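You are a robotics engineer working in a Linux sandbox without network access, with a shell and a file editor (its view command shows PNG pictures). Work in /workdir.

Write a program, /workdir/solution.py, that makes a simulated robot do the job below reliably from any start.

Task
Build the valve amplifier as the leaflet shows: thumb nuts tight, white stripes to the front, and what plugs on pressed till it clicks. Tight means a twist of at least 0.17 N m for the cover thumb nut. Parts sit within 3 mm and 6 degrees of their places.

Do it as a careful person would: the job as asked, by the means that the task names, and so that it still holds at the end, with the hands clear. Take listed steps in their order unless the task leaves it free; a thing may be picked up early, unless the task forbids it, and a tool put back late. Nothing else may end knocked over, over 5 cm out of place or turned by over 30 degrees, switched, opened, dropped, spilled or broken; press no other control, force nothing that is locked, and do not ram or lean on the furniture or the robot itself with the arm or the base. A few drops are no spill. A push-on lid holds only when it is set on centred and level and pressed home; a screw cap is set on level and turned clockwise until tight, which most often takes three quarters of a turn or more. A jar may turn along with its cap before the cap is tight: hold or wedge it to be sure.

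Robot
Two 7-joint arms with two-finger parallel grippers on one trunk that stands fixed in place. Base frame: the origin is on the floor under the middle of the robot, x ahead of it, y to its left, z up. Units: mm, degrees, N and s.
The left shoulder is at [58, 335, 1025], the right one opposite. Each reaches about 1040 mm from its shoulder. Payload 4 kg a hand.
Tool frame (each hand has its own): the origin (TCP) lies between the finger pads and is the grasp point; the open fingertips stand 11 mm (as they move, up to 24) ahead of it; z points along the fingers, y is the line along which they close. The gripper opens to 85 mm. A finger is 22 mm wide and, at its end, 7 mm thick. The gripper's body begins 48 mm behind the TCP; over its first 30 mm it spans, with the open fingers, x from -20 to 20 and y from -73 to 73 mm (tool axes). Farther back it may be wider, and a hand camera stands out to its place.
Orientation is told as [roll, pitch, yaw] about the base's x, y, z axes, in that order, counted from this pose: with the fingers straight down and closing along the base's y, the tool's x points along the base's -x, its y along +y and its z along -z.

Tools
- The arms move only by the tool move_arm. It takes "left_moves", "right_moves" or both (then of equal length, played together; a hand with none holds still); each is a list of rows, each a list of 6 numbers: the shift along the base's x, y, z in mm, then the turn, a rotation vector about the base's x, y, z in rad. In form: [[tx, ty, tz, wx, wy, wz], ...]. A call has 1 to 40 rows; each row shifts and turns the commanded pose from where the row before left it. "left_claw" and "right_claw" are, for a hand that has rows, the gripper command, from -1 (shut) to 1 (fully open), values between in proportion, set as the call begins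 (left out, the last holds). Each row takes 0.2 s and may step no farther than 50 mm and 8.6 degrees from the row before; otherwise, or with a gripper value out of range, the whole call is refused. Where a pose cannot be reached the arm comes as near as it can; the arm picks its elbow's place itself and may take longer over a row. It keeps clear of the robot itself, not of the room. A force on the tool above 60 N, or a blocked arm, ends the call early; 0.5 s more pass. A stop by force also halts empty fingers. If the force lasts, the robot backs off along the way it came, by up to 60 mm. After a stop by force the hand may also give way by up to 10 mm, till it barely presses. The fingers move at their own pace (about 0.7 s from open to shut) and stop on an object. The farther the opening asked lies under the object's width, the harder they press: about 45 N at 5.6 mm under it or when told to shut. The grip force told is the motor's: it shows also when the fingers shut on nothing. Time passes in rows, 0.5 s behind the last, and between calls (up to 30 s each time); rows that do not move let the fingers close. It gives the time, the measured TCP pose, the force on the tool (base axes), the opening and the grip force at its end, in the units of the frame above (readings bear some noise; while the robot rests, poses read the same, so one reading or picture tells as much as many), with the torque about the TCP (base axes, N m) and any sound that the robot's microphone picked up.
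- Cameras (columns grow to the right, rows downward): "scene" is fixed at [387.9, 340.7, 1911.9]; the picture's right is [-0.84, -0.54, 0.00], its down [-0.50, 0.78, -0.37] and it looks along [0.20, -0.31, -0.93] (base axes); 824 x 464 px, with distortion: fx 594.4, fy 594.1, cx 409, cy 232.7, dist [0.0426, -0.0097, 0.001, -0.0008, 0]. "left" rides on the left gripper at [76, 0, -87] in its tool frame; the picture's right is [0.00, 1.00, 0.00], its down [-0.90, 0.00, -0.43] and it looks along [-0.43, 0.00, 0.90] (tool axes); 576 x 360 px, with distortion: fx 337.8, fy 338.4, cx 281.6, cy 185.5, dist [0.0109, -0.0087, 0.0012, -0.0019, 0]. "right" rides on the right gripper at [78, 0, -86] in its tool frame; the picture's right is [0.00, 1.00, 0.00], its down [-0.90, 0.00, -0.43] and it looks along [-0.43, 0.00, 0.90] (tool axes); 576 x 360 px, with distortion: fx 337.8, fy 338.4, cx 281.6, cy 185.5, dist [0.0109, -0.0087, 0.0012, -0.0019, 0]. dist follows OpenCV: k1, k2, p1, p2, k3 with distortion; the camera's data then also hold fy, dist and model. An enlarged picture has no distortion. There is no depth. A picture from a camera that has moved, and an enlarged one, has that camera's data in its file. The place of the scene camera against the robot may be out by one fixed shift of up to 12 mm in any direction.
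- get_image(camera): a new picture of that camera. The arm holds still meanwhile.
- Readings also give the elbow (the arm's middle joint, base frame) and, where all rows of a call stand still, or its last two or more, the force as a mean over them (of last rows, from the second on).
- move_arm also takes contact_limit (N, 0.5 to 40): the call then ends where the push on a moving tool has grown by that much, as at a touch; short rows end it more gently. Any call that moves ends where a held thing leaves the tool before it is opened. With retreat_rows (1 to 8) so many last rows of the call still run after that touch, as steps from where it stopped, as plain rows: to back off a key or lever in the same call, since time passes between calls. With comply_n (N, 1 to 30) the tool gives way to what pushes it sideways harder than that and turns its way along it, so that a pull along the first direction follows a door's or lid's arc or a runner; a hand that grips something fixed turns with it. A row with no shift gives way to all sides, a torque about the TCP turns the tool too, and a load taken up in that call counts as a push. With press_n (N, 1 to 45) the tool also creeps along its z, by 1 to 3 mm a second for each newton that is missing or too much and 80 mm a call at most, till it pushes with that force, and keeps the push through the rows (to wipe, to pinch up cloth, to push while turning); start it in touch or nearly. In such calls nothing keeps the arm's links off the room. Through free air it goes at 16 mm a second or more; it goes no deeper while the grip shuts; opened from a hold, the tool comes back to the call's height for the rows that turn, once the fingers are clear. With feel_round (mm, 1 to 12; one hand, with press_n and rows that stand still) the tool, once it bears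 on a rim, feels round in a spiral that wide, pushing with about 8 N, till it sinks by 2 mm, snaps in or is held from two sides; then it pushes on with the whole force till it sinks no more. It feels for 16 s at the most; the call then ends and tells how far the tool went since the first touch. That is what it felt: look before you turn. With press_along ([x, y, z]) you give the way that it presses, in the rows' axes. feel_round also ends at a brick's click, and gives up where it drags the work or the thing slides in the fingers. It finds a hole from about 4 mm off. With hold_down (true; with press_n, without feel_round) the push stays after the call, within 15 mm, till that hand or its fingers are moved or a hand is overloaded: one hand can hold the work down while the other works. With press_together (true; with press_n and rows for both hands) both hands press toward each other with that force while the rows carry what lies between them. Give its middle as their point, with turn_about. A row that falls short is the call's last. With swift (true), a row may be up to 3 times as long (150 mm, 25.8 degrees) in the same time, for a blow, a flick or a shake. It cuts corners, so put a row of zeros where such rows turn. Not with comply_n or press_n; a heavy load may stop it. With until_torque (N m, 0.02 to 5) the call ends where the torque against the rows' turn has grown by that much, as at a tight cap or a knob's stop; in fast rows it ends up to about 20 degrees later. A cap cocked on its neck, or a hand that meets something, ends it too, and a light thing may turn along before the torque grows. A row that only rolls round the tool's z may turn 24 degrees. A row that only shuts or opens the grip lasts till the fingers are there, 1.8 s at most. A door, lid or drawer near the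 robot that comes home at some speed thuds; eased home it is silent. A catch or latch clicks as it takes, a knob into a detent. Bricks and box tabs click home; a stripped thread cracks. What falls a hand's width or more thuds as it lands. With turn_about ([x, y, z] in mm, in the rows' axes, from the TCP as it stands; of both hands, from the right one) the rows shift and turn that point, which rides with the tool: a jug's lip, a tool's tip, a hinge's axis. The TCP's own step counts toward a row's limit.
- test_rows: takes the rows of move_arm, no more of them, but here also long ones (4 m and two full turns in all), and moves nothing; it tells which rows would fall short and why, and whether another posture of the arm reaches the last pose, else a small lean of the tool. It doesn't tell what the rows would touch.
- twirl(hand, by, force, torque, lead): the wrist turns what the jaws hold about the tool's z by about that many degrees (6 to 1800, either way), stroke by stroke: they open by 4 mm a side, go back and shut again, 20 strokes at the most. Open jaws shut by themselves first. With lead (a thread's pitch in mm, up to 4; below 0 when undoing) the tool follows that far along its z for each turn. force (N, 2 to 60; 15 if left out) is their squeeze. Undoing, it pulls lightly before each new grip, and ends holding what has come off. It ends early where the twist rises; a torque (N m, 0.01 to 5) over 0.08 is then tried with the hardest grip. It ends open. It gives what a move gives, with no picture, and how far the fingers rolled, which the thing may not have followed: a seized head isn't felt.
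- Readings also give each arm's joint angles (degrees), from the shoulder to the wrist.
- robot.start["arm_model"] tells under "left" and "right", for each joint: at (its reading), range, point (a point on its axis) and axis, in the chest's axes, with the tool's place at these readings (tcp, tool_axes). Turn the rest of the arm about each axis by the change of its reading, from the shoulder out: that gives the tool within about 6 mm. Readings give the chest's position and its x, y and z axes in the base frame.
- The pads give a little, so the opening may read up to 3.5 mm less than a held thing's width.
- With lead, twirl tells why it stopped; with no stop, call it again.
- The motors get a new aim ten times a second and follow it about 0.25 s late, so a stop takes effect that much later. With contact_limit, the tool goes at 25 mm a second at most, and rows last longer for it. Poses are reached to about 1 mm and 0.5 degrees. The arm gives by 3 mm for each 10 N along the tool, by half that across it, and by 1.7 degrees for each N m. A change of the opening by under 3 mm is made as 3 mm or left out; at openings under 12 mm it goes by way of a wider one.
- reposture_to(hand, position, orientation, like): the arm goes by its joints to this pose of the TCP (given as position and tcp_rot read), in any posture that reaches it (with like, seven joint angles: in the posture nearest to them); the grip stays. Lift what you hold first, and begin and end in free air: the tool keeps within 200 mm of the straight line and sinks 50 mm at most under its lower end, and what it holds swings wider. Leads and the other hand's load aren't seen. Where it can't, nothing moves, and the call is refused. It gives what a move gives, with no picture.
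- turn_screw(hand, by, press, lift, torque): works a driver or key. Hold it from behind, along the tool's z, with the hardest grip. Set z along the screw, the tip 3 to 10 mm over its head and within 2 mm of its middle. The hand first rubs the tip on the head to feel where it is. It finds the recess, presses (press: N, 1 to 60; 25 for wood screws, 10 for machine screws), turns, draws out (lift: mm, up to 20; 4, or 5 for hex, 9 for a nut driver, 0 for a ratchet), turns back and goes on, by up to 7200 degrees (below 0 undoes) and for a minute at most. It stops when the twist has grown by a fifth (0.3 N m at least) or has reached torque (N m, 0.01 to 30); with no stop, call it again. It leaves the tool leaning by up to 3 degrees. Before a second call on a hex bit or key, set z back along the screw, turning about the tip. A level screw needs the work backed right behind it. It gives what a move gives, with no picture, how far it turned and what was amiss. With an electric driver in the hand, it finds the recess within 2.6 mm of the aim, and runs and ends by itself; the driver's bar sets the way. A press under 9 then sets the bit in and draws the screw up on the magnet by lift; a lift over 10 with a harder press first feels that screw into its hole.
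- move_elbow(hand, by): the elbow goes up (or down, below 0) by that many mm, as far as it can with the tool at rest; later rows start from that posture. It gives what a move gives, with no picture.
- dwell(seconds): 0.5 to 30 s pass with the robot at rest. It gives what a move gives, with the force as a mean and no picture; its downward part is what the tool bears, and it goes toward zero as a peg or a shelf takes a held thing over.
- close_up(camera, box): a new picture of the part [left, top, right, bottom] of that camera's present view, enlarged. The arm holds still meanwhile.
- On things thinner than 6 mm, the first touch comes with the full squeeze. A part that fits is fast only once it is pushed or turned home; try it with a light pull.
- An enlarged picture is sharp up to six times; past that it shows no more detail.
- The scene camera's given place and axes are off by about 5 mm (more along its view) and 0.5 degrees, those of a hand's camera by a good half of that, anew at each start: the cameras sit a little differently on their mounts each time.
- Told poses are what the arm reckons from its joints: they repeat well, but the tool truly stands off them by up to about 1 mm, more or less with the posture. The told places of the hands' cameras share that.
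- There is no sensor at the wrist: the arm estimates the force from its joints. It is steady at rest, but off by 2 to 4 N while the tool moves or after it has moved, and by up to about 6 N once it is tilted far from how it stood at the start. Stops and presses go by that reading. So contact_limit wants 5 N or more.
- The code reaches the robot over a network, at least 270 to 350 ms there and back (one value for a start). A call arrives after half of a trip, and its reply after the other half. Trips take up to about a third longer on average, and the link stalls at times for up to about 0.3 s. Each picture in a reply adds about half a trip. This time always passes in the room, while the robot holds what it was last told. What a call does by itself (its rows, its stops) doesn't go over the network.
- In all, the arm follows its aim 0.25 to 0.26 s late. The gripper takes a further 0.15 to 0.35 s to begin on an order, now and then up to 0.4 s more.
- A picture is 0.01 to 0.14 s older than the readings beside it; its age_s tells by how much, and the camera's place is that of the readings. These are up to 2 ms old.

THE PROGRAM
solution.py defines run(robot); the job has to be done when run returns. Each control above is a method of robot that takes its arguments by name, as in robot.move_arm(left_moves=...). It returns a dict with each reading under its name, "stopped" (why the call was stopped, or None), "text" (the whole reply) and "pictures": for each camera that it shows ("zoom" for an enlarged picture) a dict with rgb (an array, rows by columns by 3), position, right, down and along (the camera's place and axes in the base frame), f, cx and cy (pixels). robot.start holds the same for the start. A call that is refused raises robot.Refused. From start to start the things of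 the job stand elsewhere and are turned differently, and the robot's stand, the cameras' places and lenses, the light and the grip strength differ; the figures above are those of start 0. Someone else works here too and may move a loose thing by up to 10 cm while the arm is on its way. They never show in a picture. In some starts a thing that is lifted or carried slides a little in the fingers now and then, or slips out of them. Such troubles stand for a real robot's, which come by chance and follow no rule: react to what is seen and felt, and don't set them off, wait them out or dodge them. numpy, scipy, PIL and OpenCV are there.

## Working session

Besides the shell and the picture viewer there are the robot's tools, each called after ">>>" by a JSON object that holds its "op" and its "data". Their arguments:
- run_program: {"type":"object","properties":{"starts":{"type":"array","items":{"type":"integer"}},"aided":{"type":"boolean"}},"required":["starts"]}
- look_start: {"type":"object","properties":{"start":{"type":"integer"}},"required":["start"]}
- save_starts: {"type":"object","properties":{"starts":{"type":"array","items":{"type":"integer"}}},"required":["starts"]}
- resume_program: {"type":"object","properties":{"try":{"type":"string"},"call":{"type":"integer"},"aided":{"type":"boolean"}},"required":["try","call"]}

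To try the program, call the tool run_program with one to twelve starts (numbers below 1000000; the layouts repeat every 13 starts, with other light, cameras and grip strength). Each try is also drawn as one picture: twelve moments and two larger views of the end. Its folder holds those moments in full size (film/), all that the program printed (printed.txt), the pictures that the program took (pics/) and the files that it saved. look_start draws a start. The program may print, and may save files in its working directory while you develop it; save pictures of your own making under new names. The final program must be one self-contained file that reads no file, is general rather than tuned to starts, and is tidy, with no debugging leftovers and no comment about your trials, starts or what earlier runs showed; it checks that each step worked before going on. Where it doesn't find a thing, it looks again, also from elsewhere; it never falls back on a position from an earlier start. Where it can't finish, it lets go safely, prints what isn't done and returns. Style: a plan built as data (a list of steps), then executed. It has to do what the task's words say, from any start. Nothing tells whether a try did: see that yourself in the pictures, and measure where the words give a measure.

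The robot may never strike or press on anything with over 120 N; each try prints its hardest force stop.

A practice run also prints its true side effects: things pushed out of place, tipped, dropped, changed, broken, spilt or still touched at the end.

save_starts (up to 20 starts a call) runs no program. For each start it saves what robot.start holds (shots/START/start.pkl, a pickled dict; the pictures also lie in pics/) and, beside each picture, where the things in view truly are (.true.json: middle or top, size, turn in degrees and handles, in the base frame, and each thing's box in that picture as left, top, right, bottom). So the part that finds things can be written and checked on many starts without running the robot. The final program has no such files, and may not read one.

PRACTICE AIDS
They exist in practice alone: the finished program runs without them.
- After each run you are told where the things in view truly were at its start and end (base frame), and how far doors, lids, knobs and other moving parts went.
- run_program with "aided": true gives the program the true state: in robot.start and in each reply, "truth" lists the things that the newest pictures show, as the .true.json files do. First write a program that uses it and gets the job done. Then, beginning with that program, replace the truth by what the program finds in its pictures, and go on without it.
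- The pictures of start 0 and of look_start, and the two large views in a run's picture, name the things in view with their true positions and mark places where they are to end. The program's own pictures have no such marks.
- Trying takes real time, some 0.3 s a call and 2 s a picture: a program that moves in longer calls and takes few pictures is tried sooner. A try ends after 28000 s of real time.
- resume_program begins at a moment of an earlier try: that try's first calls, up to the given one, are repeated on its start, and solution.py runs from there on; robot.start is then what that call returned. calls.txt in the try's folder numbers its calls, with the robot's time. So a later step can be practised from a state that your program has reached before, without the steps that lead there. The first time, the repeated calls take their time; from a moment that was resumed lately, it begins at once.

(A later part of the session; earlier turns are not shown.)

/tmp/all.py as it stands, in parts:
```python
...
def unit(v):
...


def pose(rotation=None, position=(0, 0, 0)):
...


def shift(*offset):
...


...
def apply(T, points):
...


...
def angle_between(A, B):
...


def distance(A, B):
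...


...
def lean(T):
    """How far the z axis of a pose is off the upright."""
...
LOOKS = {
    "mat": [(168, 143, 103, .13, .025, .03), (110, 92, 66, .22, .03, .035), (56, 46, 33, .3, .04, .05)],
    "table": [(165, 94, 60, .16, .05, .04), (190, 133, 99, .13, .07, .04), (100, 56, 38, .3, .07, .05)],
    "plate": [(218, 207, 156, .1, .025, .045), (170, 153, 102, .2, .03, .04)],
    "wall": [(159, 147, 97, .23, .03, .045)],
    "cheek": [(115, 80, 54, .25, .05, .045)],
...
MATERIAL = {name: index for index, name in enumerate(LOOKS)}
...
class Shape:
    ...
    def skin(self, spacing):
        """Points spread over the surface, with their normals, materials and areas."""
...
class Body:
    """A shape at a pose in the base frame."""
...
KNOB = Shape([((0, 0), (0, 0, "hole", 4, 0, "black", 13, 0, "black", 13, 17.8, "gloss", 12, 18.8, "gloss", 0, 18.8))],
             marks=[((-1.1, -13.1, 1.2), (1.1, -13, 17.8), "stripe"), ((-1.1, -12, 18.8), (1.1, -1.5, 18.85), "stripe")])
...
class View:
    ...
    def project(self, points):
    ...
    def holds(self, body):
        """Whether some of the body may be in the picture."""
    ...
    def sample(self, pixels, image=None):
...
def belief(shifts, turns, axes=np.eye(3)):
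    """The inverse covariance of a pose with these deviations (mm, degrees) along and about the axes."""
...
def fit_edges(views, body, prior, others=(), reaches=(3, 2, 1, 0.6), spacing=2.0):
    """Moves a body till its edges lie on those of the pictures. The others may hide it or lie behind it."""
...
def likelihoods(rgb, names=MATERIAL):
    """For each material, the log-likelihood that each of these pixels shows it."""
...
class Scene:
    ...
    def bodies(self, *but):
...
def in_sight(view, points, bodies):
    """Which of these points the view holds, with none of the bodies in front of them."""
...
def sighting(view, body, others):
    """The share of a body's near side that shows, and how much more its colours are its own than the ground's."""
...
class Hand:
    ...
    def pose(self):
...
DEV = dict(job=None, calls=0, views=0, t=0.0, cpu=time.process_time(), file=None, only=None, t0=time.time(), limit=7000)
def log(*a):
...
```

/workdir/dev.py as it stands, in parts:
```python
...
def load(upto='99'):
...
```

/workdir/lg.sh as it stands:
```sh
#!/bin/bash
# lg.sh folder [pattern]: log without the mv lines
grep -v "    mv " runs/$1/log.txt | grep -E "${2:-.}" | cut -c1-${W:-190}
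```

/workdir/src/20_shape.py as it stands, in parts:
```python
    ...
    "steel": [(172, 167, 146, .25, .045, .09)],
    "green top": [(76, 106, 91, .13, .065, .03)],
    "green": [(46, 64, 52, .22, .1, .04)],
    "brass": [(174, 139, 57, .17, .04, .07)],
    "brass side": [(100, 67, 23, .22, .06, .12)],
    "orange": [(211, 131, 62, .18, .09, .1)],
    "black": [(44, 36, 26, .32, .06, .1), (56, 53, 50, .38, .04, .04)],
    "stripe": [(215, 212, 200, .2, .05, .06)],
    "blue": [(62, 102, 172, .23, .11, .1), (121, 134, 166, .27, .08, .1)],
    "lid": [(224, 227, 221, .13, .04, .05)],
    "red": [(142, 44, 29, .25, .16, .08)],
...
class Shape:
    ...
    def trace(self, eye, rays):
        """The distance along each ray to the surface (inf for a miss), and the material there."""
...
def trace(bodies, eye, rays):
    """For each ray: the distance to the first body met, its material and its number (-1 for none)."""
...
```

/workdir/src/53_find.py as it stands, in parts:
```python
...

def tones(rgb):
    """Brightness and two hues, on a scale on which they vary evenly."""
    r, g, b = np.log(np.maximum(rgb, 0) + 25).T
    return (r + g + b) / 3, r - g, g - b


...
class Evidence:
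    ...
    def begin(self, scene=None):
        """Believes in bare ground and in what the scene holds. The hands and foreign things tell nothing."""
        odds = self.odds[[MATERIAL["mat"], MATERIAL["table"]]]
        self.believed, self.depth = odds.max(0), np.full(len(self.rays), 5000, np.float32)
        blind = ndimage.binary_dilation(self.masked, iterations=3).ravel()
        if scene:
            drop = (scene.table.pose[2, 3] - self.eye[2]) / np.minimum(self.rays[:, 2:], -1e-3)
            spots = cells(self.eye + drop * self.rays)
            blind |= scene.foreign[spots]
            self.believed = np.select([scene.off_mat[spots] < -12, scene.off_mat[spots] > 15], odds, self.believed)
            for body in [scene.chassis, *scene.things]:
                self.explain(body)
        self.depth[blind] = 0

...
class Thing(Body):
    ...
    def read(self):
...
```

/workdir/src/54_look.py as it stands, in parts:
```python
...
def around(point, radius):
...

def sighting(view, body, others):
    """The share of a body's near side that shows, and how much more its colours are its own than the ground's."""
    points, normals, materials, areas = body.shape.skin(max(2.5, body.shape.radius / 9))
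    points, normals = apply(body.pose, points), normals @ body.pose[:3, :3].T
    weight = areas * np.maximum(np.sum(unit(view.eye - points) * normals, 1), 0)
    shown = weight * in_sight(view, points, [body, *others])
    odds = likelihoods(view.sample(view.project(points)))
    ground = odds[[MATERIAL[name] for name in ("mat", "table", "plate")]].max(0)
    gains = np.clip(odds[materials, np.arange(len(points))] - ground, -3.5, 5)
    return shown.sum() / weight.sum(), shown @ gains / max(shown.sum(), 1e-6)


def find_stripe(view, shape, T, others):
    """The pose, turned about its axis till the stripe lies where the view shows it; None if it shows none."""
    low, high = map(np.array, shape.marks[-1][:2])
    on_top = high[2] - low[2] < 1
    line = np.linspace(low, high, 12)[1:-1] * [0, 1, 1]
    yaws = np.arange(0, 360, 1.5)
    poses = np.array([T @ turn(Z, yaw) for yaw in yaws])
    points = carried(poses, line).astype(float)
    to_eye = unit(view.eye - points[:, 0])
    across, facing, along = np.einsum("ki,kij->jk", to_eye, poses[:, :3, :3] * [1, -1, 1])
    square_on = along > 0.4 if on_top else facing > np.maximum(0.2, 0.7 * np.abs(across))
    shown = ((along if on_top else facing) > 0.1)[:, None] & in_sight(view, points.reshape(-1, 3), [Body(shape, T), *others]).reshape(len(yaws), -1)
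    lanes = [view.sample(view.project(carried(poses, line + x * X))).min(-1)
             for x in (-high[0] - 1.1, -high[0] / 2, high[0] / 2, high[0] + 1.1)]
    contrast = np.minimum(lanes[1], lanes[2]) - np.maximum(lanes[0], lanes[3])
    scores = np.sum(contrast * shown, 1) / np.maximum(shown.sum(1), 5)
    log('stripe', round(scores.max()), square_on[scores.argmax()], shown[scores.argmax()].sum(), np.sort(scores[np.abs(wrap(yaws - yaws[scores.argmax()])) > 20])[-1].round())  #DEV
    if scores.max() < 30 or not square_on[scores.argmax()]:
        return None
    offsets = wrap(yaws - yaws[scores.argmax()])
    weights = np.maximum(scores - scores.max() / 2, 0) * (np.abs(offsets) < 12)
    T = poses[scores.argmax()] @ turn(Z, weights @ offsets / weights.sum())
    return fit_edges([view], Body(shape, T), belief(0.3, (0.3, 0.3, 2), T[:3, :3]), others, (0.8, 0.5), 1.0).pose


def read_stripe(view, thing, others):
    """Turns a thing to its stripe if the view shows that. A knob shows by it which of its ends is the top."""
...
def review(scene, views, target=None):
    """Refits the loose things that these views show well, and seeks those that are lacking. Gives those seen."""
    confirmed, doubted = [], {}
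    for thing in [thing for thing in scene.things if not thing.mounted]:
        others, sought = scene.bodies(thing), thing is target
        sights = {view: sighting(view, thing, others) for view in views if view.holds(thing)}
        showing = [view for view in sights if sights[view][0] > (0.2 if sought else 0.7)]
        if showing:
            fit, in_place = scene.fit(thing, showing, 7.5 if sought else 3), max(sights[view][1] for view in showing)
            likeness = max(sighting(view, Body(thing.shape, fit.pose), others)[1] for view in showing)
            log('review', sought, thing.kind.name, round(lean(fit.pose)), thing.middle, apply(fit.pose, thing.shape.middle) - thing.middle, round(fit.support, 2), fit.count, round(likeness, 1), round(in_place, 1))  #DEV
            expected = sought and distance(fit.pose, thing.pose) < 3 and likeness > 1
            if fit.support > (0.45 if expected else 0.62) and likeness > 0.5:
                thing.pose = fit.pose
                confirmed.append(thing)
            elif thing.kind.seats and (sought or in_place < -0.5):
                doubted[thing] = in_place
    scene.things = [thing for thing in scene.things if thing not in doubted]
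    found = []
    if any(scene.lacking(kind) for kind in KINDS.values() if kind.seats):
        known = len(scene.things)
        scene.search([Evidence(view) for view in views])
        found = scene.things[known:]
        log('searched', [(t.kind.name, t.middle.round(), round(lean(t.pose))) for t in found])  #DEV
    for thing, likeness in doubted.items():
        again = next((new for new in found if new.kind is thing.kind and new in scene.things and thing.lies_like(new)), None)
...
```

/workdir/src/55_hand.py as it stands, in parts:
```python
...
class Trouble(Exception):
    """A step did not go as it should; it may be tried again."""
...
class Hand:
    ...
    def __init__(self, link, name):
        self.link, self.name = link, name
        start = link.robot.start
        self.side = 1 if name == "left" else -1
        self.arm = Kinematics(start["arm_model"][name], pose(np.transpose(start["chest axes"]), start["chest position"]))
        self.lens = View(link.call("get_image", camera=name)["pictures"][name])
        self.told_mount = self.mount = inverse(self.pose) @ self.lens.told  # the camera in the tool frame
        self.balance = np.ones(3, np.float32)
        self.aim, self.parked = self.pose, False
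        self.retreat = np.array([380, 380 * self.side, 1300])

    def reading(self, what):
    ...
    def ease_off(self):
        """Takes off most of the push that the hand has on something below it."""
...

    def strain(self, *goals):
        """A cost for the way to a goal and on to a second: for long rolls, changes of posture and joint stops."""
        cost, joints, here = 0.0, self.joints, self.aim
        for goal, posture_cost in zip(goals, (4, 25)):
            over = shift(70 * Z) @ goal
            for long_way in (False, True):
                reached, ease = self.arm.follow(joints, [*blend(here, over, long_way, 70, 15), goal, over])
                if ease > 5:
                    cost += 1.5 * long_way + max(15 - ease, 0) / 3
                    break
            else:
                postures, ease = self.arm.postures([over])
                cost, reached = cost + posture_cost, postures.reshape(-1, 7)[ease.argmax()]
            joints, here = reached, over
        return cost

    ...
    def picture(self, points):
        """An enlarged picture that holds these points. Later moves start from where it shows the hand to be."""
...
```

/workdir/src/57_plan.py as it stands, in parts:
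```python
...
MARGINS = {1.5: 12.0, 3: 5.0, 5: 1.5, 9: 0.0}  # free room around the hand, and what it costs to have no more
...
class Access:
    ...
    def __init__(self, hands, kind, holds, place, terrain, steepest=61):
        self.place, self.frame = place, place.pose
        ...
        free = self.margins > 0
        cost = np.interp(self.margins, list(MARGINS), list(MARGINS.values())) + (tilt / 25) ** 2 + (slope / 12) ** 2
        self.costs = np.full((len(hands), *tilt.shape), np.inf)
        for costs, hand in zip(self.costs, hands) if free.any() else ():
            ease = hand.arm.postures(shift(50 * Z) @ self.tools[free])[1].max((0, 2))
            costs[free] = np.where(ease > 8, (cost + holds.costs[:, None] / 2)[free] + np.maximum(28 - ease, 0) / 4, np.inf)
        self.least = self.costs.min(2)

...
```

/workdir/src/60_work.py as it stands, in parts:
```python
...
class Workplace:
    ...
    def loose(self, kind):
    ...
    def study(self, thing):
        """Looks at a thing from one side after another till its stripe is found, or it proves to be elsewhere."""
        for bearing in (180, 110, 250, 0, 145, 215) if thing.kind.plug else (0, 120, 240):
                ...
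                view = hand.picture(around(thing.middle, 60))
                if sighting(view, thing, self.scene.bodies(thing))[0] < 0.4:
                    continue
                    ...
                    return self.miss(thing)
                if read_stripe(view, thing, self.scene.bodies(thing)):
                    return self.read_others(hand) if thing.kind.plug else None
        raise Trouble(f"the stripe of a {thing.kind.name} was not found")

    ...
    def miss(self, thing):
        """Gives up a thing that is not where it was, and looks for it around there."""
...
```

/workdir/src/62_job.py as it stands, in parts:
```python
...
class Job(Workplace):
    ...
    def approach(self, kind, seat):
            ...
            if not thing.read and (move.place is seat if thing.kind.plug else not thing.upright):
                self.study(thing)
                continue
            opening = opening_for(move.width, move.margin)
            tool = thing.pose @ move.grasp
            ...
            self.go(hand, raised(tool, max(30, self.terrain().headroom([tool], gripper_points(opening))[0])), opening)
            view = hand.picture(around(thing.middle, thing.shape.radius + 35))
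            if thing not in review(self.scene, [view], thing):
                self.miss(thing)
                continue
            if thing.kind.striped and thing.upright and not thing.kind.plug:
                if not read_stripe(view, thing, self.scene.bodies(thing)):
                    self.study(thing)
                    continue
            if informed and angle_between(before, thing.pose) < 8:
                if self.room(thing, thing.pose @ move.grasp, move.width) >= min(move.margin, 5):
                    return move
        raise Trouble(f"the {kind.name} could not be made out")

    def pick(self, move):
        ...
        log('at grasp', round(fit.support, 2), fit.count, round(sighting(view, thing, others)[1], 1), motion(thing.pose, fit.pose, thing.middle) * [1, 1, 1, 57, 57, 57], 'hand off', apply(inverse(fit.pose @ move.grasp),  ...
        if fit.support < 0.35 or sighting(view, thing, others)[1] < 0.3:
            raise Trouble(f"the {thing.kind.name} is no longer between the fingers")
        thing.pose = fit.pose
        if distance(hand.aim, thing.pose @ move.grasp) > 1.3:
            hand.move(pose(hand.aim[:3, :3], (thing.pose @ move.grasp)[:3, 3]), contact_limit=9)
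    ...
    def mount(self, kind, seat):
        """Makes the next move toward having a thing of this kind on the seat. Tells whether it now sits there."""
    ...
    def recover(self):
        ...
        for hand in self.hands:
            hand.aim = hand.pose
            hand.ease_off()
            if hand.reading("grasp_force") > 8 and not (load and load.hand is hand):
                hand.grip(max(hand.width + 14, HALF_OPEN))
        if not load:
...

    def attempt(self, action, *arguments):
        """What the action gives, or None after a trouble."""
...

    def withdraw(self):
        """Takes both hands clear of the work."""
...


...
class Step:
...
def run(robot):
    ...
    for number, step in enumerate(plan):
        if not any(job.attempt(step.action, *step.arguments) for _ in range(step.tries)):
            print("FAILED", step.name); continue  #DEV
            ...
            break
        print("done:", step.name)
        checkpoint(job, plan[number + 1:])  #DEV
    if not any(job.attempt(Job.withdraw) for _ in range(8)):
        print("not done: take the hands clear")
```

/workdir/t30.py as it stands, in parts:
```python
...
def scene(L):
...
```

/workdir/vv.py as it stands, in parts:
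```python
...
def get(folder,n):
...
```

```bash
cd /workdir; W=230 ./lg.sh 019_start133 | head -150
```

```text
[15 v9 19s] fingers left 0.97 [ 0.5  0.1 -2.6] [0.8 0.9 0.9]
[16 v10 19s] fingers right 0.99 [0.6 0.3 1.9] [1.  1.  1.1]
[16 v10 19s] survey [699.5  30.3 811.5] -89.70535912966355 []
[16 v10 19s] PRINT done: find the chassis and the parts
[16 v10 19s] == done; next: put on fuse carrier 1 cpu 45 real 108
[16 v10 19s] plan fuse carrier [ 824.9 -291.   770.6] 90 right 15.3 margin 9.0 w 18 tilts 52 38 to [761.5  30.6 834. ] 0 True
[19 v11 58s] review False cover 0 [ 771.9 -214.7  785.8] [-0.3  0.9  0.2] 0.96 95 3.6 3.6
[19 v11 58s] review False knob 2 [ 803.3 -355.2  769.6] [-0.5  2.   1.5] 0.92 60 2.0 1.6
[19 v11 58s] review True fuse carrier 91 [ 824.9 -291.   770.6] [ -1.9 -11.   -0.3] 0.78 14 0.7 -0.3
[19 v11 58s] plan fuse carrier [ 823.  -302.   770.2] 91 right 16.5 margin 5.0 w 18 tilts 46 45 to [761.5  30.6 834. ] 0 True
[21 v12 61s] review False cover 0 [ 771.6 -213.8  786. ] [-0.4 -0.7  0.1] 1.0 101 3.3 3.3
[21 v12 61s] review False knob 0 [ 802.8 -353.2  771.1] [-0.3  0.1 -0.5] 0.75 52 2.0 2.1
[21 v12 61s] review True fuse carrier 90 [ 823.  -302.   770.2] [-1.6 -2.4  0.3] 0.64 14 0.2 0.3
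[21 v12 61s] searched []
[23 v13 66s] review False cover 0 [ 771.2 -214.5  786. ] [0.2 0.6 0. ] 0.67 85 -1.0 -1.1
[23 v13 66s] review False cover 13 [ 687.6 -393.4  780.4] [-0.7 -0.3 -0.8] 0.82 121 3.9 4.0
[23 v13 66s] review False knob 0 [ 802.5 -353.   770.6] [-0.4 -0.6  0.3] 0.61 34 3.5 3.0
[23 v13 66s] searched [('fuse carrier', array([ 826., -292.,  771.]), 90)]
[23 v13 66s] plan fuse carrier [ 826.2 -291.7  770.5] 90 right 15.9 margin 9.0 w 18 tilts 45 45 to [761.5  30.6 834. ] 0 True
[25 v14 71s] review True fuse carrier 90 [ 826.2 -291.7  770.5] [ 0.1  0.5 -0. ] 0.97 35 0.7 0.7
[25 v14 71s] searched [('cover', array([ 767., -156.,  782.]), 2)]
[28 v15 75s] at grasp 0.93 21 -2.4 [-0.2  0.3  0.2  0.  -0.  -0. ] hand off [ 0.3 -0.5  0.2]
[28 v15 75s] 
[28 v15 75s] PRINT   the fuse carrier is no longer between the fingers
[29 v15 78s] plan fuse carrier [ 826.3 -291.2  770.5] 90 right 17.0 margin 9.0 w 18 tilts 45 45 to [761.5  30.6 834. ] 0 True
[31 v16 80s] review True fuse carrier 90 [ 826.3 -291.2  770.5] [ 0.   0.8 -0.2] 0.95 36 0.9 0.8
[31 v16 80s] review False cover 2 [ 766.8 -156.2  782. ] [ 0.  -3.2 -0.4] 0.73 53 3.6 3.7
[34 v17 83s] at grasp 0.82 18 -2.6 [ 0.   0.4  0.6 -0.1  0.  -0. ] hand off [ 0.6 -0.2  0.1]
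[34 v17 83s] 
[34 v17 83s] PRINT   the fuse carrier is no longer between the fingers
[35 v17 86s] plan fuse carrier [ 826.3 -290.4  770.2] 90 right 16.9 margin 9.0 w 18 tilts 45 45 to [761.5  30.6 834. ] 0 True
[37 v18 88s] review True fuse carrier 90 [ 826.3 -290.4  770.2] [-0.2 -1.1  0.2] 0.92 34 0.5 0.5
[37 v18 88s] review False cover 2 [ 766.9 -159.4  781.7] [-1.2  2.8  0.1] 0.7 52 3.6 3.5
[37 v18 88s] searched []
[39 v19 93s] review False knob 0 [ 802.5 -353.   770.6] [-0.4 -2.   0.3] 0.62 35 3.6 3.0
[39 v19 93s] searched [('fuse carrier', array([ 826., -292.,  771.]), 90)]
[39 v19 93s] plan fuse carrier [ 826.2 -291.8  770.5] 90 right 16.2 margin 9.0 w 18 tilts 45 45 to [761.5  30.6 834. ] 0 True
[41 v20 98s] review False cover 2 [ 765.6 -156.6  781.8] [ 1.8 -0.2  0.1] 0.8 53 3.6 3.6
[41 v20 98s] review True fuse carrier 90 [ 826.2 -291.8  770.5] [-0.1  0.9 -0.1] 1.0 36 0.6 0.6
[44 v21 102s] at grasp 0.93 21 -2.3 [ 0.1  0.3  0.3 -0.   0.   0.1] hand off [ 0.2 -0.1 -0.4]
[44 v21 102s] 
[44 v21 102s] PRINT   the fuse carrier is no longer between the fingers
[45 v21 105s] plan fuse carrier [ 826.  -290.9  770.4] 90 right 16.7 margin 9.0 w 18 tilts 45 45 to [761.5  30.6 834. ] 0 True
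[47 v22 108s] review False cover 2 [ 767.5 -156.8  781.8] [-0.4 -0.2 -0.1] 0.69 52 3.6 3.6
[47 v22 108s] review True fuse carrier 90 [ 826.  -290.9  770.4] [ 0.1 -0.5  0. ] 0.97 34 0.7 0.6
[50 v23 112s] at grasp 0.92 22 -2.4 [-0.4  0.5  0.3  0.   0.  -0.1] hand off [-0.1 -0.  -0.5]
[50 v23 112s] 
[50 v23 112s] PRINT   the fuse carrier is no longer between the fingers
[50 v23 112s] PRINT FAILED put on fuse carrier 1
[51 v23 115s] plan knob [ 595.6 -184.6  771.1] 0 right 2.1 margin 9.0 w 26 tilts 10 10 to [627.5  29.9 814.5] 0 True
[53 v24 120s] review False thumb nut 0 [ 658.6 -190.   768.1] [0.9 0.6 0.5] 0.61 47 -1.2 -1.2
[53 v24 120s] review True knob 0 [ 595.6 -184.6  771.1] [0.4 1.  0. ] 0.9 78 1.8 1.8
[53 v24 120s] searched []
[53 v24 120s] stripe 121 True 10 -1.0
[53 v24 120s] plan knob [ 596.  -183.6  771.1] 0 right 2.7 margin 9.0 w 26 tilts 10 10 to [627.5  29.9 814.5] 0 True
[55 v25 124s] review True knob 0 [ 596.  -183.6  771.1] [-0.1  0.1  0.1] 0.9 69 0.5 0.5
[55 v25 124s] searched []
[57 v26 127s] review False thumb nut 0 [ 690.7 -253.   768.2] [-0.3  0.6  0.3] 0.77 57 4.3 4.3
[57 v26 127s] review False knob 0 [ 622.8 -242.7  770.9] [0.3 0.5 0. ] 0.8 54 3.2 3.2
[57 v26 127s] review False cover 3 [ 767.1 -157.   781.8] [ 2.7 -2.8 -0. ] 0.08 9 -1.9 -2.1
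[57 v26 127s] searched [('cover', array([ 773., -214.,  786.]), 0), ('thumb nut', array([ 659., -190.,  769.]), 0)]
[59 v27 131s] review False thumb nut 0 [ 690.5 -252.4  768.5] [-0.  0.  0.] 0.76 56 4.3 4.3
[59 v27 131s] review False knob 0 [ 623.1 -242.2  770.9] [-0.2  0.4 -0.2] 0.88 130 3.2 3.2
[59 v27 131s] review False cover 0 [ 772.6 -214.3  785.9] [ 0. -0. -0.] 0.89 169 4.4 4.4
[59 v27 131s] review False thumb nut 0 [ 658.6 -189.9  768.5] [-0.3  0.6 -0.2] 0.8 115 4.7 4.7
[59 v27 131s] searched [('knob', array([ 596., -183.,  771.]), 0)]
[59 v27 131s] plan knob [ 595.6 -183.5  770.8] 0 right 2.3 margin 9.0 w 26 tilts 10 10 to [627.5  29.9 814.5] 0 True
[61 v28 138s] review False knob 0 [ 622.9 -241.7  770.7] [-0.2 -0.1  0.2] 0.93 45 3.6 3.7
[61 v28 138s] review True knob 0 [ 595.6 -183.5  770.8] [-0.3 -0.   0.2] 0.91 55 3.1 3.0
[61 v28 138s] stripe 196 True 10 -0.0
[61 v28 138s] plan knob [ 595.3 -183.5  771.1] 0 right 3.0 margin 9.0 w 26 tilts 10 10 to [627.5  29.9 814.5] 0 True
[63 v29 141s] review False thumb nut 0 [ 658.3 -189.2  768.3] [0.2 0.2 0.3] 0.63 48 4.4 4.3
[63 v29 141s] review True knob 0 [ 595.3 -183.5  771.1] [-0.4 -0.6 -0.2] 0.98 116 3.3 3.3
[63 v29 141s] stripe 173 True 10 -0.0
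[66 v30 145s] at grasp 0.91 148 3.3 [ 0.2  0.1  0.5 -0.2  0.   0.1] hand off [-0.5 -0.5  1.1]
[71 v31 153s] chassis 0.82 194 [ 0.1 -0.6  0.4  0.  -0.  -0.1]
[71 v31 153s] held 0.84 138 [[ 0.4 -0.1 -0.3] [ 0.  -0.1  0. ]] 0.84 138 [[ 0.3 -0.1 -0.3] [ 0.  -0.1  0. ]]
[71 v31 153s] stripe 132 True 10 -0.0
[71 v31 153s] line up [ 1.3  0.2 27.7] 0.3 1.34
[73 v32 155s] chassis 0.78 196 [ 0.   0.2  0.3  0.  -0.  -0. ]
[73 v32 155s] held 0.87 141 [[ 0.1  0.  -0.1] [ 0.  -0.1  0.1]] 0.85 139 [[-0.4  0.   0.4] [ 0.1 -0.  -0. ]]
[73 v32 155s] stripe 128 True 10 0.0
[73 v32 155s] line up [-0.2 -0.3 17.4] 0.2 0.36
[75 v32 159s] lowered 0.9
[76 v32 161s]   call move_arm {'press_n': 28, 'press_along': [0, 0, -1]} None ['heard: snap'] [-4.9, -4.6, 22.4] 25.6 []
[77 v32 162s]   call move_arm {'press_n': 6, 'press_along': [0, 0, -1]} None [] [0.1, -1.1, 7.5] 25.6 []
[81 v33 166s] chassis 0.83 223 [-0.   0.1  0.2  0.  -0.   0.1]
[81 v33 166s] stripe 173 True 10 -0.0
[81 v33 166s] check knob True 0.93 147 [ 0.3  1.2 -0.4] 0.3 -0.3
[81 v33 166s] PRINT done: put on knob 2
[81 v33 166s] == done; next: None cpu 66 real 309
```

```bash
cd /workdir; ls runs | tail -20; nproc; free -m
```

```text
016_start105
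016_start106
016_start107
016_start108
016_start109
016_start111
016_start112
016_start113
016_start114
016_start115
016_start116
017_start1
017_start4
018_start1
018_start14
018_start4
019_start130
019_start131
019_start132
019_start133
2
               total        used        free      shared  buff/cache   available
Mem:            3984         345        3635          13         226        3639
Swap:              0           0           0
```

```bash
cd /workdir; cat > t40.py <<'EOF'
# colours of well-fitted things in the dev pictures
import sys,glob,os,pickle,numpy as np
import vv; from vv import *
out=[]
for folder in sys.argv[2:]:
    for f in sorted(glob.glob(folder+'/v/*.pkl'),key=lambda s:int(s.split('/')[-1][:-4])):
        n=int(f.split('/')[-1][:-4])
        try: v,S,held,d=get(folder,n)
        except Exception as e: continue
        if S is None: continue
        for t in S.things+([held] if held else []):
            if not v.holds(t): continue
            others=S.bodies(t)+([held] if held and held is not t else [])
            share,like=sighting(v,t,others)
            if share<0.4: continue
            fit=fit_edges([v],t,belief(1.5,2),others,(2,1,0.7),1.5)
            if fit.support<(0.6 if t.kind.plug else 0.75) or fit.count<18: continue
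            b=Body(t.shape,fit.pose)
            points,normals,materials,areas=b.shape.skin(2.0)
            points,normals=apply(b.pose,points),normals@b.pose[:3,:3].T
            ok=(np.sum(unit(v.eye-points)*normals,1)>0.3)&in_sight(v,points,[b,*others])
            rgb=v.sample(v.project(points[ok]))
            for m in np.unique(materials[ok]):
                c=rgb[materials[ok]==m]
                if len(c)>12: out.append((folder,n,t.kind.name,list(MATERIAL)[m],np.median(c,0),len(c)))
pickle.dump(out,open(sys.argv[1],'wb'))
EOF
cat > t41.py <<'EOF'
import sys,pickle,numpy as np,dev
globals().update(dev.load())
out=[o for f in sys.argv[1:] for o in pickle.load(open(f,'rb'))]
for name in LOOKS:
    rows=[o for o in out if o[3]==name]
    if not rows: continue
    c=np.float32([o[4] for o in rows]); odds=likelihoods(c)
    own=odds[MATERIAL[name]]; mat=odds[MATERIAL['mat']]
    bad=(own<1.5)|(own<mat)
    print(f'{name:10} n={len(rows)} own {np.median(own):.1f} bad {bad.sum()}', ' '.join(f'{tuple(int(x) for x in cc)}' for cc in c[bad][np.argsort(c[bad].sum(1))][::max(1,bad.sum()//10)]))
EOF
time OMP_NUM_THREADS=1 python3 t40.py data/col019.pkl runs/019_start13* runs/018_start* ; python3 t41.py data/col019.pkl
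```

```text
mat        n=9 own -0.3 bad 8 (79, 53, 27) (80, 55, 30) (84, 57, 30) (89, 62, 35) (92, 65, 39) (92, 66, 39) (98, 71, 42) (159, 161, 156)
hole       n=7 own 3.0 bad 0 
green top  n=19 own 4.6 bad 0 
green      n=6 own 5.1 bad 0 
brass      n=12 own 6.1 bad 0 
brass side n=2 own 4.7 bad 0 
orange     n=9 own -1.2 bad 9 (46, 11, 2) (48, 11, 3) (50, 12, 3) (105, 39, 8) (106, 39, 8) (109, 40, 8) (112, 42, 8) (114, 43, 9) (126, 48, 11)
black      n=43 own 4.7 bad 1 (15, 5, 3)
blue       n=30 own 5.3 bad 5 (42, 50, 76) (47, 68, 84) (45, 73, 82) (46, 70, 84) (45, 75, 88)
lid        n=21 own 2.7 bad 6 (111, 87, 56) (103, 99, 90) (109, 105, 96) (112, 106, 96) (112, 107, 97) (115, 109, 101)
red        n=18 own 4.4 bad 0 
brown      n=29 own 5.3 bad 1 (139, 115, 99)
glass      n=64 own 3.3 bad 35 (71, 54, 37) (82, 64, 45) (86, 65, 50) (87, 68, 52) (94, 74, 55) (135, 53, 40) (93, 81, 58) (101, 80, 59) (100, 84, 61) (113, 87, 67) (114, 94, 75) (128, 102, 83)
mirror     n=67 own 5.5 bad 2 (71, 55, 36) (84, 64, 43)
wood top   n=11 own 8.3 bad 0 
wood       n=6 own 4.1 bad 1 (31, 18, 9)
bore       n=11 own 5.5 bad 0 
gloss      n=45 own 6.5 bad 1 (45, 36, 27)
pins       n=7 own 3.8 bad 3 (152, 131, 96) (154, 130, 101) (164, 141, 103)
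real	0m8.813s
user	0m8.137s
sys	0m0.289s
```

```bash
cd /workdir; sed -i 's/fit.support<(0.6 if t.kind.plug else 0.75)/fit.support<(0.55 if t.kind.plug else 0.6)/' t40.py; OMP_NUM_THREADS=1 python3 t40.py data/col019.pkl runs/019_start13* runs/018_start* ; python3 t41.py data/col019.pkl; head -40 t25.py; cat both.sh; head -30 t30.py
```

```text
mat        n=14 own -0.3 bad 12 (79, 53, 27) (80, 55, 29) (80, 55, 30) (84, 57, 30) (87, 60, 32) (89, 62, 35) (89, 66, 37) (92, 65, 39) (92, 66, 39) (98, 71, 42) (159, 161, 156) (177, 176, 168)
hole       n=10 own 3.1 bad 0 
green top  n=22 own 4.5 bad 0 
green      n=12 own 5.0 bad 0 
brass      n=20 own 5.5 bad 1 (234, 230, 190)
brass side n=7 own 3.9 bad 0 
orange     n=9 own -1.2 bad 9 (46, 11, 2) (48, 11, 3) (50, 12, 3) (105, 39, 8) (106, 39, 8) (109, 40, 8) (112, 42, 8) (114, 43, 9) (126, 48, 11)
black      n=44 own 4.7 bad 1 (15, 5, 3)
blue       n=30 own 5.3 bad 5 (42, 50, 76) (47, 68, 84) (45, 73, 82) (46, 70, 84) (45, 75, 88)
lid        n=21 own 2.7 bad 6 (111, 87, 56) (103, 99, 90) (109, 105, 96) (112, 106, 96) (112, 107, 97) (115, 109, 101)
red        n=18 own 4.4 bad 0 
brown      n=30 own 5.4 bad 1 (139, 115, 99)
glass      n=66 own 3.3 bad 36 (71, 54, 37) (82, 64, 45) (86, 65, 50) (87, 68, 52) (90, 74, 59) (97, 75, 55) (100, 76, 55) (103, 79, 56) (128, 63, 54) (143, 61, 50) (114, 94, 74) (121, 100, 74)
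mirror     n=69 own 5.6 bad 2 (71, 55, 36) (84, 64, 43)
wood top   n=16 own 8.3 bad 0 
wood       n=9 own 3.1 bad 1 (31, 18, 9)
bore       n=16 own 5.3 bad 0 
gloss      n=48 own 6.4 bad 2 (45, 36, 27) (79, 64, 52)
pins       n=7 own 3.8 bad 3 (152, 131, 96) (154, 130, 101) (164, 141, 103)
from t18 import *
ims=[]
for L in (12,9,2,7):
    VV,V,ch,tr=aligned(L); S=Scene([Evidence(v) for v in V],ch)
    F=pickle.load(open(f'data/found{L}.pkl','rb')); S.things=[Thing(KINDS[m].shape.plain,T,KINDS[m]) for m,T in F[:-1]]
    for v in VV['left']+VV['right']:
        if v.tag!='part': continue
        B=[]
        for t in S.things:
            if v.shows(v.project(t.middle),-20):
                f=S.fit(t,[v],7.5); B.append(Thing(t.shape,f.pose,t.kind)); print(L,len(ims),t.kind.name,round(lean(f.pose)),round(f.support,2),f.count,B[-1].middle-t.middle)
        ims.append(overlay(G,v,B,B+[S.chassis,S.mat,S.table],S=1,spacing=1.2))
save('a',ims,4)
#!/bin/bash
export OMP_NUM_THREADS=1; cd /workdir
python3 $1 0 1 2 3 4 5 6 > /tmp/a.txt 2>&1 & python3 $1 7 8 9 10 11 12 > /tmp/b.txt 2>&1; wait; cat /tmp/a.txt /tmp/b.txt
from t18 import *
class FakeHand(Hand):
    def __init__(s,name,start):
        s.name=name; s.side=1 if name=='left' else -1
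        s.arm=Kinematics(start['arm_model'][name],pose(np.transpose(start["chest axes"]), start["chest position"]))
        s.aim=tool_pose((400,500*s.side,1080),180,-10); s.parked=False
        q,e=s.arm.postures([s.aim]); q=q.reshape(-1,7); e=e.ravel()-abs(q[:,6])/3; s.q=q[e.argmax()]
    @property
    def joints(s): return s.q
def scene(L):
    f=f'data/scene{L}.pkl'
    import os
    if not os.path.exists(f):
        VV,V,ch,tr=aligned(L); S=Scene([Evidence(v) for v in V],ch)
        pickle.dump({k:v for k,v in S.__dict__.items() if isinstance(v,np.ndarray)},open(f,'wb'))
    S=Scene.__new__(Scene); S.__dict__.update(pickle.load(open(f,'rb')))
    F=pickle.load(open(f'data/found{L}.pkl','rb')); S.chassis=Body(CHASSIS,F[-1][1])
    S.things=[Thing(KINDS[m].shape.plain,T,KINDS[m]) for m,T in F[:-1]]
    return S
def tl(T): return f"{np.degrees(np.arccos(min(1,-T[2,2]))):.0f}"
if __name__=='__main__':
  st=pickle.load(open('shots/1/start.pkl','rb')); H=[FakeHand(n,st) for n in ('left','right')]
  t=time.time(); print({k.name:len(holds_of(k).poses) for k in KINDS.values() if k.seats},time.time()-t)
  for L in map(int,sys.argv[1:]):
    S=scene(L); P=Planner(S,H); rng=np.random.default_rng(L); out=[]; t0=time.time()
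    for t in S.things:
        if t.upright and t.kind.period==360:
            t.shape=t.kind.shape; t.pose=t.pose@turn(Z,(rng.uniform(-40,40) if t.kind.plug else rng.uniform(0,360))-90-heading(t.pose[:3,0]))
    for k in KINDS.values():
        for seat in k.seats:
```

```bash
cd /workdir; grep -l "search" t*.py; cat t18.py; echo ------; cat t19.py | head -50; echo -----; sed -n 30,70p t30.py
```

```text
t18.py
from t17 import *
def draw(V,things,idx=(0,1,2,4,5,7)):
    out=[]
    for v in [V[i] for i in idx]:
        im=np.clip(v.rgb,0,255).astype('u1').copy()
        for t in things:
            o=Outline(v,t,[x for x in things if x is not t],1.5)
            for p in o.at(t.pose)[1] if len(o.local)>1 else []: cv2.circle(im,tuple((p*16).astype(int)),6,(0,255,0),-1,cv2.LINE_AA,4)
            p=v.project(t.middle)
            if t.kind.name!='ring' and v.shows(p): cv2.putText(im,t.kind.name[:3],tuple((p+[-12,-16]).astype(int)),0,.4,(0,255,255),1,cv2.LINE_AA)
        out.append(im)
    return out
NAMES={'transformer cover':'cover','rectifier valve':'rectifier','filter capacitor':'capacitor','cover thumb nut':'thumb nut','pointer knob':'knob'}
def check(found,tr):
    msg=[]
    for t in tr:
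        n=NAMES.get(t['name'],t['name'])
        if n not in KINDS: continue
        c=[f for f in found if f.kind.name==n]
        d=[np.linalg.norm(f.middle-t['centre']) for f in c]
        if not c or min(d)>4 or abs(lean(c[np.argmin(d)].pose)-t['tilt'])>5: msg.append(f"MISS {n} {t['centre']} T{t['tilt']:.0f} d={min(d,default=0):.0f}"+(f" T{lean(c[np.argmin(d)].pose):.0f}" if c else ''))
    return msg
def aligned(L):
    VV,tr=views(L); groups=[[v for v in VV[n] if v.tag in 'AB'] for n in VV]; V=groups[0]+groups[1]
    for n,g in zip(VV,groups):
        k=colour_balance(g)
        for v in VV[n]: v.rgb=v.rgb*k
    ch=find_chassis([Evidence(v) for v in V],750)
    for n,w in zip(VV,G['camera_turns'](groups,ch)):
        for v in VV[n]: v.pose=v.pose@twist(np.r_[0,0,0,w],apply(inverse(v.pose),v.hands[0].pose[:3,3]))
    ch.pose=fit_edges(V,ch,belief(6,(.02,.02,3)),reaches=(3,2,1.5),spacing=5).pose
    return VV,V,ch,tr
if __name__=='__main__':
  for L in map(int,sys.argv[1:]):
    VV,V,ch,tr=aligned(L); t=time.time()
    E=[Evidence(v) for v in V]; S=Scene(E,ch); t1=time.time()
    S.search(E,170); t2=time.time(); found=S.things
    print(L,round(t1-t,1),round(t2-t1,1),S.mat.shape.low[:2],S.mat.shape.high[:2],heading(S.mat.pose[:3,0]),check(found,tr),[(k.name,S.lacking(k)) for k in KINDS.values() if S.lacking(k)],'\n    ',' '.join(f"{x.kind.name[:3]}{'L'*int(lean(x.pose)>45)}:{x.dbg[2]:.0f}/{x.dbg[0]*100:.0f}" for x in found if hasattr(x,'dbg')),'| dropped',[(x.kind.name,x.middle.round().tolist(),np.round(getattr(x,'dbg',0),2).tolist()) for x in getattr(S,'dropped',[])],flush=True)
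    pickle.dump([(x.kind.name,x.pose) for x in found]+[('chassis',ch.pose)],open(f'data/found{L}.pkl','wb'))
    save(f'f{L}',draw(V,found),3)
------
from t18 import *
ims=[]
for L,items in ((8,[('thumb nut',None),('ring',(575,385,761)),('fuse stand',None)]),(10,[('fuse stand',None),('ring',None)])):
    VV,V,ch,tr=aligned(L); E=[Evidence(v) for v in V]; S=Scene(E,ch)
    F=pickle.load(open(f'data/found{L}.pkl','rb'))
    for n,p in items:
        c=[T for m,T in F if m==n]
        if p is None and not c: continue
        t=Thing(KINDS[n].shape.plain,shift(p) if p else c[-1],KINDS[n]); f=S.fit(t,V); t.pose=f.pose; print(L,n,f.support,f.count,f.pose[:3,3],total_gain(E,t.shape,[t.pose],2)/t.shape.radius**2)
        k=0
        for v in V:
            px=v.project(t.middle)
            if v.shows(px,30) and k<3:
                im=overlay(G,v,[t],S.bodies(),S=6); u,w=(px*6).astype(int); ims.append(im[w-170:w+170,u-170:u+170]); k+=1
save('a',ims,5)
-----
        for seat in k.seats:
            place=Place(S.chassis.pose@seat,S.chassis,k.entry,k.home)
            for _ in range(6):
                c=sorted([t for t in S.things if t.kind is k and not t.mounted],key=lambda t:not t.upright)
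                for t in c:
                    m=P.next_move(t,place)
                    if m.cost<np.inf and m.margin>2: break
                    m2=P.clearing_move(t)
                    if m2.cost<np.inf: m=m2; t=m.thing; out.append('CLEAR'); break
                    if m.cost<np.inf: break
                else: out.append(f'**{k.name} FAIL at {t.middle.round()}**'); t.mounted=True; t.pose=place.pose; break
                (m.cost>18 or m.margin<5) and out.append(f"{t.kind.name[:3]}{'' if m.place is place else '>'+str(m.goal[:2,3].round())+('L' if lean(m.goal)>45 else '')}:{m.hand.name[0]}{m.cost:.0f}({tl(t.pose@m.grasp)}/{tl(m.goal@m.grasp)} m{m.margin:.0f})")
                t.pose=m.goal; t.shape=t.kind.shape if t.upright else t.kind.shape.plain
                if m.place is place: t.mounted=True; break
    print(L,round(time.time()-t0),' '.join(out),flush=True)
```

```bash
cd /workdir; python3 - <<'EOF'
import re
def sub(f,a,b,n=1):
    s=open(f).read(); assert s.count(a)>=1,(f,a); open(f,'w').write(s.replace(a,b) if n==0 else s.replace(a,b,n))
f='src/20_shape.py'
sub(f,'"brass": [(174, 139, 57, .17, .04, .07)]','"brass": [(174, 139, 57, .17, .04, .07), (230, 220, 170, .12, .04, .12)]')
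sub(f,'"orange": [(211, 131, 62, .18, .09, .1)]','"orange": [(211, 131, 62, .18, .09, .1), (108, 41, 9, .25, .1, .1), (48, 12, 3, .25, .12, .08)]')
sub(f,'"green top": [(76, 106, 91, .13, .065, .03)]','"green top": [(76, 106, 91, .13, .065, .03), (130, 155, 140, .22, .05, .03)]')
sub(f,'"lid": [(224, 227, 221, .13, .04, .05)]','"lid": [(224, 227, 221, .13, .04, .05), (112, 106, 97, .25, .04, .04)]')
sub(f,'(121, 134, 166, .27, .08, .1)]','(121, 134, 166, .27, .08, .1), (45, 68, 84, .2, .12, .1)]')
f='src/53_find.py'
sub(f,'blind = ndimage.binary_dilation(self.masked, iterations=3).ravel()','blind = ndimage.binary_dilation(self.masked, iterations=3).ravel() | (self.rays[:, 2] > -STEEP_ENOUGH)')
sub(f,'''"""Believes in bare ground and in what the scene holds. The hands and foreign things tell nothing."""''','''"""Believes in bare ground and in what the scene holds. The hands, foreign things and flat rays tell nothing."""''')
sub(f,'''def tones(rgb):''','''STEEP_ENOUGH = 0.4  # the sine of the flattest line of sight that tells where a thing lies


def tones(rgb):''')
f='src/54_look.py'
s=open(f).read()
a=s.index('def sighting'); b=s.index('def find_stripe')
s=s[:a]+'''def sighting(view, body, others):
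    """The share of a body's near side that shows, and how much more its colours are its own than the backdrop's."""
    points, normals, materials, areas = body.shape.skin(max(2.5, body.shape.radius / 9))
    points, normals = apply(body.pose, points), normals @ body.pose[:3, :3].T
    rays = unit(points - view.eye)
    weight = areas * np.maximum(-np.sum(rays * normals, 1), 0)
    shown = weight * in_sight(view, points, [body, *others])
    odds, index = likelihoods(view.sample(view.project(points))), np.arange(len(points))
    gains = np.clip(odds[materials, index] - odds[np.maximum(trace(others, view.eye, rays)[1], 0), index], -3.5, 5)
    return shown.sum() / weight.sum(), shown @ gains / max(shown.sum(), 1e-6)


def shows_well(view, body, others, share):
    steep = unit(view.eye - body.middle)[2] > STEEP_ENOUGH
    return steep and view.holds(body) and sighting(view, body, others)[0] > share


'''+s[b:]
a=s.index('        sights = {view'); b=s.index('    scene.things = [thing for thing in scene.things if thing not in doubted]')
s=s[:a]+'''        showing = [view for view in views if shows_well(view, thing, others, 0.35 if sought else 0.7)]
        if showing:
            fit = scene.fit(thing, showing, 7.5 if sought else 3)
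            in_place, likeness = (max(sighting(view, Body(thing.shape, T), others)[1] for view in showing) for T in (thing.pose, fit.pose))
            log('review', sought, thing.kind.name, round(lean(fit.pose)), thing.middle, apply(fit.pose, thing.shape.middle) - thing.middle, round(fit.support, 2), fit.count, round(likeness, 1), round(in_place, 1))  #DEV
            close = distance(fit.pose, thing.pose) < 3
            needed = 0.45 if sought and close and likeness > 1 else 0.62 if likeness > 0.5 else 0.8 if close else np.inf
            if fit.support > needed and fit.count > 8 + 10 * (not close):
                thing.pose = fit.pose
                confirmed.append(thing)
            elif thing.kind.seats and (sought or in_place < -0.5 and fit.support < 0.55):
                doubted[thing] = in_place
'''+s[b:]
open(f,'w').write(s)

f='src/55_hand.py'
sub(f,"self.aim, self.parked = self.pose, False\n","self.aim, self.parked = self.pose, False\n        self.mishaps = []  # the poses at which it has run into trouble in this step\n")
sub(f,'''    def strain(self, *goals):''','''    def dread(self, poses):
        """A cost for each of these poses that is like one at which something has gone wrong."""
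        return sum(6 * ((np.linalg.norm(poses[:, :2, 3] - T[:2, 3], axis=1) < 30)
                        & (np.einsum("kij,ij->k", poses[:, :3, :3], T[:3, :3]) > 2.75)) for T in self.mishaps)

    def strain(self, *goals):''')
f='src/57_plan.py'
sub(f,'''        cost = np.interp(self.margins, list(MARGINS), list(MARGINS.values())) + (tilt / 25) ** 2 + (slope / 12) ** 2
''','''        camera = np.degrees(np.arccos(self.tools[..., 2, :3] @ unit(hands[0].mount[:3, 3])))
        cost = np.interp(self.margins, list(MARGINS), list(MARGINS.values())) + holds.costs[:, None] / 2
        cost += (tilt / 25) ** 2 + (slope / 12) ** 2 + (np.maximum(camera - 62, 0) / 12) ** 2
''')
sub(f,'''costs[free] = np.where(ease > 8, (cost + holds.costs[:, None] / 2)[free] + np.maximum(28 - ease, 0) / 4, np.inf)''',
'''costs[free] = np.where(ease > 8, cost[free] + np.maximum(28 - ease, 0) / 4 + hand.dread(self.tools[free]), np.inf)''')
f='src/60_work.py'
sub(f,'''"""Looks at a thing from one side after another till its stripe is found, or it proves to be elsewhere."""''','''"""Looks at a thing from one side after another till it is seen, with its stripe, or proves to be elsewhere."""''')
sub(f,"if sighting(view, thing, self.scene.bodies(thing))[0] < 0.4:","if not shows_well(view, thing, self.scene.bodies(thing), 0.4):")
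sub(f,"if read_stripe(view, thing, self.scene.bodies(thing)):\n                    return self.read_others","if not thing.kind.striped or read_stripe(view, thing, self.scene.bodies(thing)):\n                    return self.read_others")
sub(f,'''raise Trouble(f"the stripe of a {thing.kind.name} was not found")''','''raise Trouble(f"a {thing.kind.name} could not be seen well enough")''')
f='src/62_job.py'
sub(f,'''        for _ in range(6):
            if not self.loose(kind):''','''        studied = None
        for _ in range(7):
            if not self.loose(kind):''')
sub(f,'''                self.study(thing)
                continue
            opening''','''                self.study(studied := thing)
                continue
            opening''')
sub(f,'''            view = hand.picture(around(thing.middle, thing.shape.radius + 35))
            if thing not in review(self.scene, [view], thing):
                self.miss(thing)
                continue
            if thing.kind.striped and thing.upright and not thing.kind.plug:
                if not read_stripe(view, thing, self.scene.bodies(thing)):
                    self.study(thing)
                    continue
            if informed and angle_between(before, thing.pose) < 8:
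''','''            view = hand.picture(around(thing.middle, thing.shape.radius + 35))
            seen = shows_well(view, thing, self.scene.bodies(thing), 0.45)
            if seen and thing not in review(self.scene, [view], thing):
                hand.mishaps.append(hand.aim)
                self.miss(thing)
                continue
            if seen and thing.kind.shape is KNOB and thing.upright:
                seen = read_stripe(view, thing, self.scene.bodies(thing))
            if not seen and thing is not studied:
                self.study(studied := thing)
            elif informed and angle_between(before, thing.pose) < 8:
''')
sub(f,'''        if fit.support < 0.35 or sighting(view, thing, others)[1] < 0.3:
            raise Trouble(f"the {thing.kind.name} is no longer between the fingers")
        thing.pose = fit.pose
''','''        share, likeness = sighting(view, thing, others)
        if share > 0.3 and fit.support < (0.3 if likeness > -0.5 else 0.6):
            raise Trouble(f"the {thing.kind.name} is no longer between the fingers")
        thing.pose = fit.pose if fit.support > 0.45 else thing.pose
''')
sub(f,"if thing.kind.striped and thing.upright and not thing.kind.plug:\n            read_stripe","if thing.kind.shape is KNOB and thing.upright:\n            read_stripe")
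sub(f,'''            hand.aim = hand.pose
            hand.ease_off()
''','''            hand.aim = hand.pose
            hand.mishaps.append(hand.aim)
            hand.ease_off()
''')
sub(f,'''        print("done:", step.name)
''','''        print("done:", step.name)
''')
sub(f,'''    def withdraw(self):''','''    def carry_out(self, step):
        """Tries a step till it is done, and tells whether it is."""
        for hand in self.hands:
            hand.mishaps.clear()
        return any(self.attempt(step.action, *step.arguments) for _ in range(step.tries))

    def withdraw(self):''')
sub(f,"if not any(job.attempt(step.action, *step.arguments) for _ in range(step.tries)):","if not job.carry_out(step):")
sub(f,"if not any(job.attempt(Job.withdraw) for _ in range(8)):",'if not job.carry_out(Step("take the hands clear", Job.withdraw, tries=8)):')
sub('t30.py',"s.parked=False","s.parked=False; s.mishaps=[]; s.mount=shift(77,0,-87)")
sub('t30.py',"k.entry,k.home)","k.entry,k.gate,k.home)")
EOF
./build.sh; cp -r data data_bak 2>/dev/null; sed -i "s/^    pickle.dump(\[(x.kind.name,x.pose) for x in found\]/    0 and pickle.dump([(x.kind.name,x.pose) for x in found]/" t18.py; rm -rf data_bak; time ./both.sh t18.py | cut -c1-250
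```

```text
2433 solution.py
0 0.4 15.2 [ 536. -470.] [866. 324.] 0.0 [] [] 
      | dropped []
1 0.4 16.8 [ 536. -418.] [862. 372.] 0.0 [] [] 
      | dropped []
2 0.4 22.4 [ 536. -418.] [866. 372.] 0.0 [] [] 
      | dropped []
3 0.4 14.7 [ 536. -370.] [866. 424.] 0.0 [] [] 
      | dropped []
4 0.4 18.3 [ 536. -418.] [862. 372.] 0.0 [] [] 
      | dropped []
5 0.4 20.1 [ 532. -418.] [862. 372.] 0.0 ['MISS cover [755.0, -411.0, 785.0] T0 d=4 T1', 'MISS fuse carrier [631.0, -404.0, 770.0] T90 d=2 T95'] [] 
      | dropped []
6 0.3 19.1 [ 536. -418.] [870. 372.] 0.0 ['MISS cover [810.0, -431.0, 783.0] T13 d=7 T8', 'MISS power valve [759.0, 289.0, 776.0] T91 d=4 T89'] [] 
      | dropped []
7 0.4 18.5 [ 536. -418.] [866. 372.] 0.0 [] [] 
      | dropped []
8 0.4 15.8 [ 532. -370.] [862. 420.] 0.0 ['MISS power valve [735.0, 315.0, 808.0] T0 d=4 T0', 'MISS driver valve [655.0, 315.0, 798.0] T0 d=4 T0'] [] 
      | dropped []
9 0.4 18.4 [ 536. -418.] [862. 372.] 0.0 [] [] 
      | dropped []
10 0.4 17.0 [ 536. -418.] [866. 372.] 0.0 [] [] 
      | dropped []
11 0.4 12.9 [ 536. -418.] [862. 372.] 0.0 ['MISS fuse carrier [605.0, -417.0, 764.0] T111 d=3 T97'] [] 
      | dropped []
12 0.4 23.0 [ 536. -370.] [862. 424.] 0.0 [] [('ring', 1)] 
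      | dropped []
real	2m29.030s
user	4m31.298s
sys	0m0.962s
```

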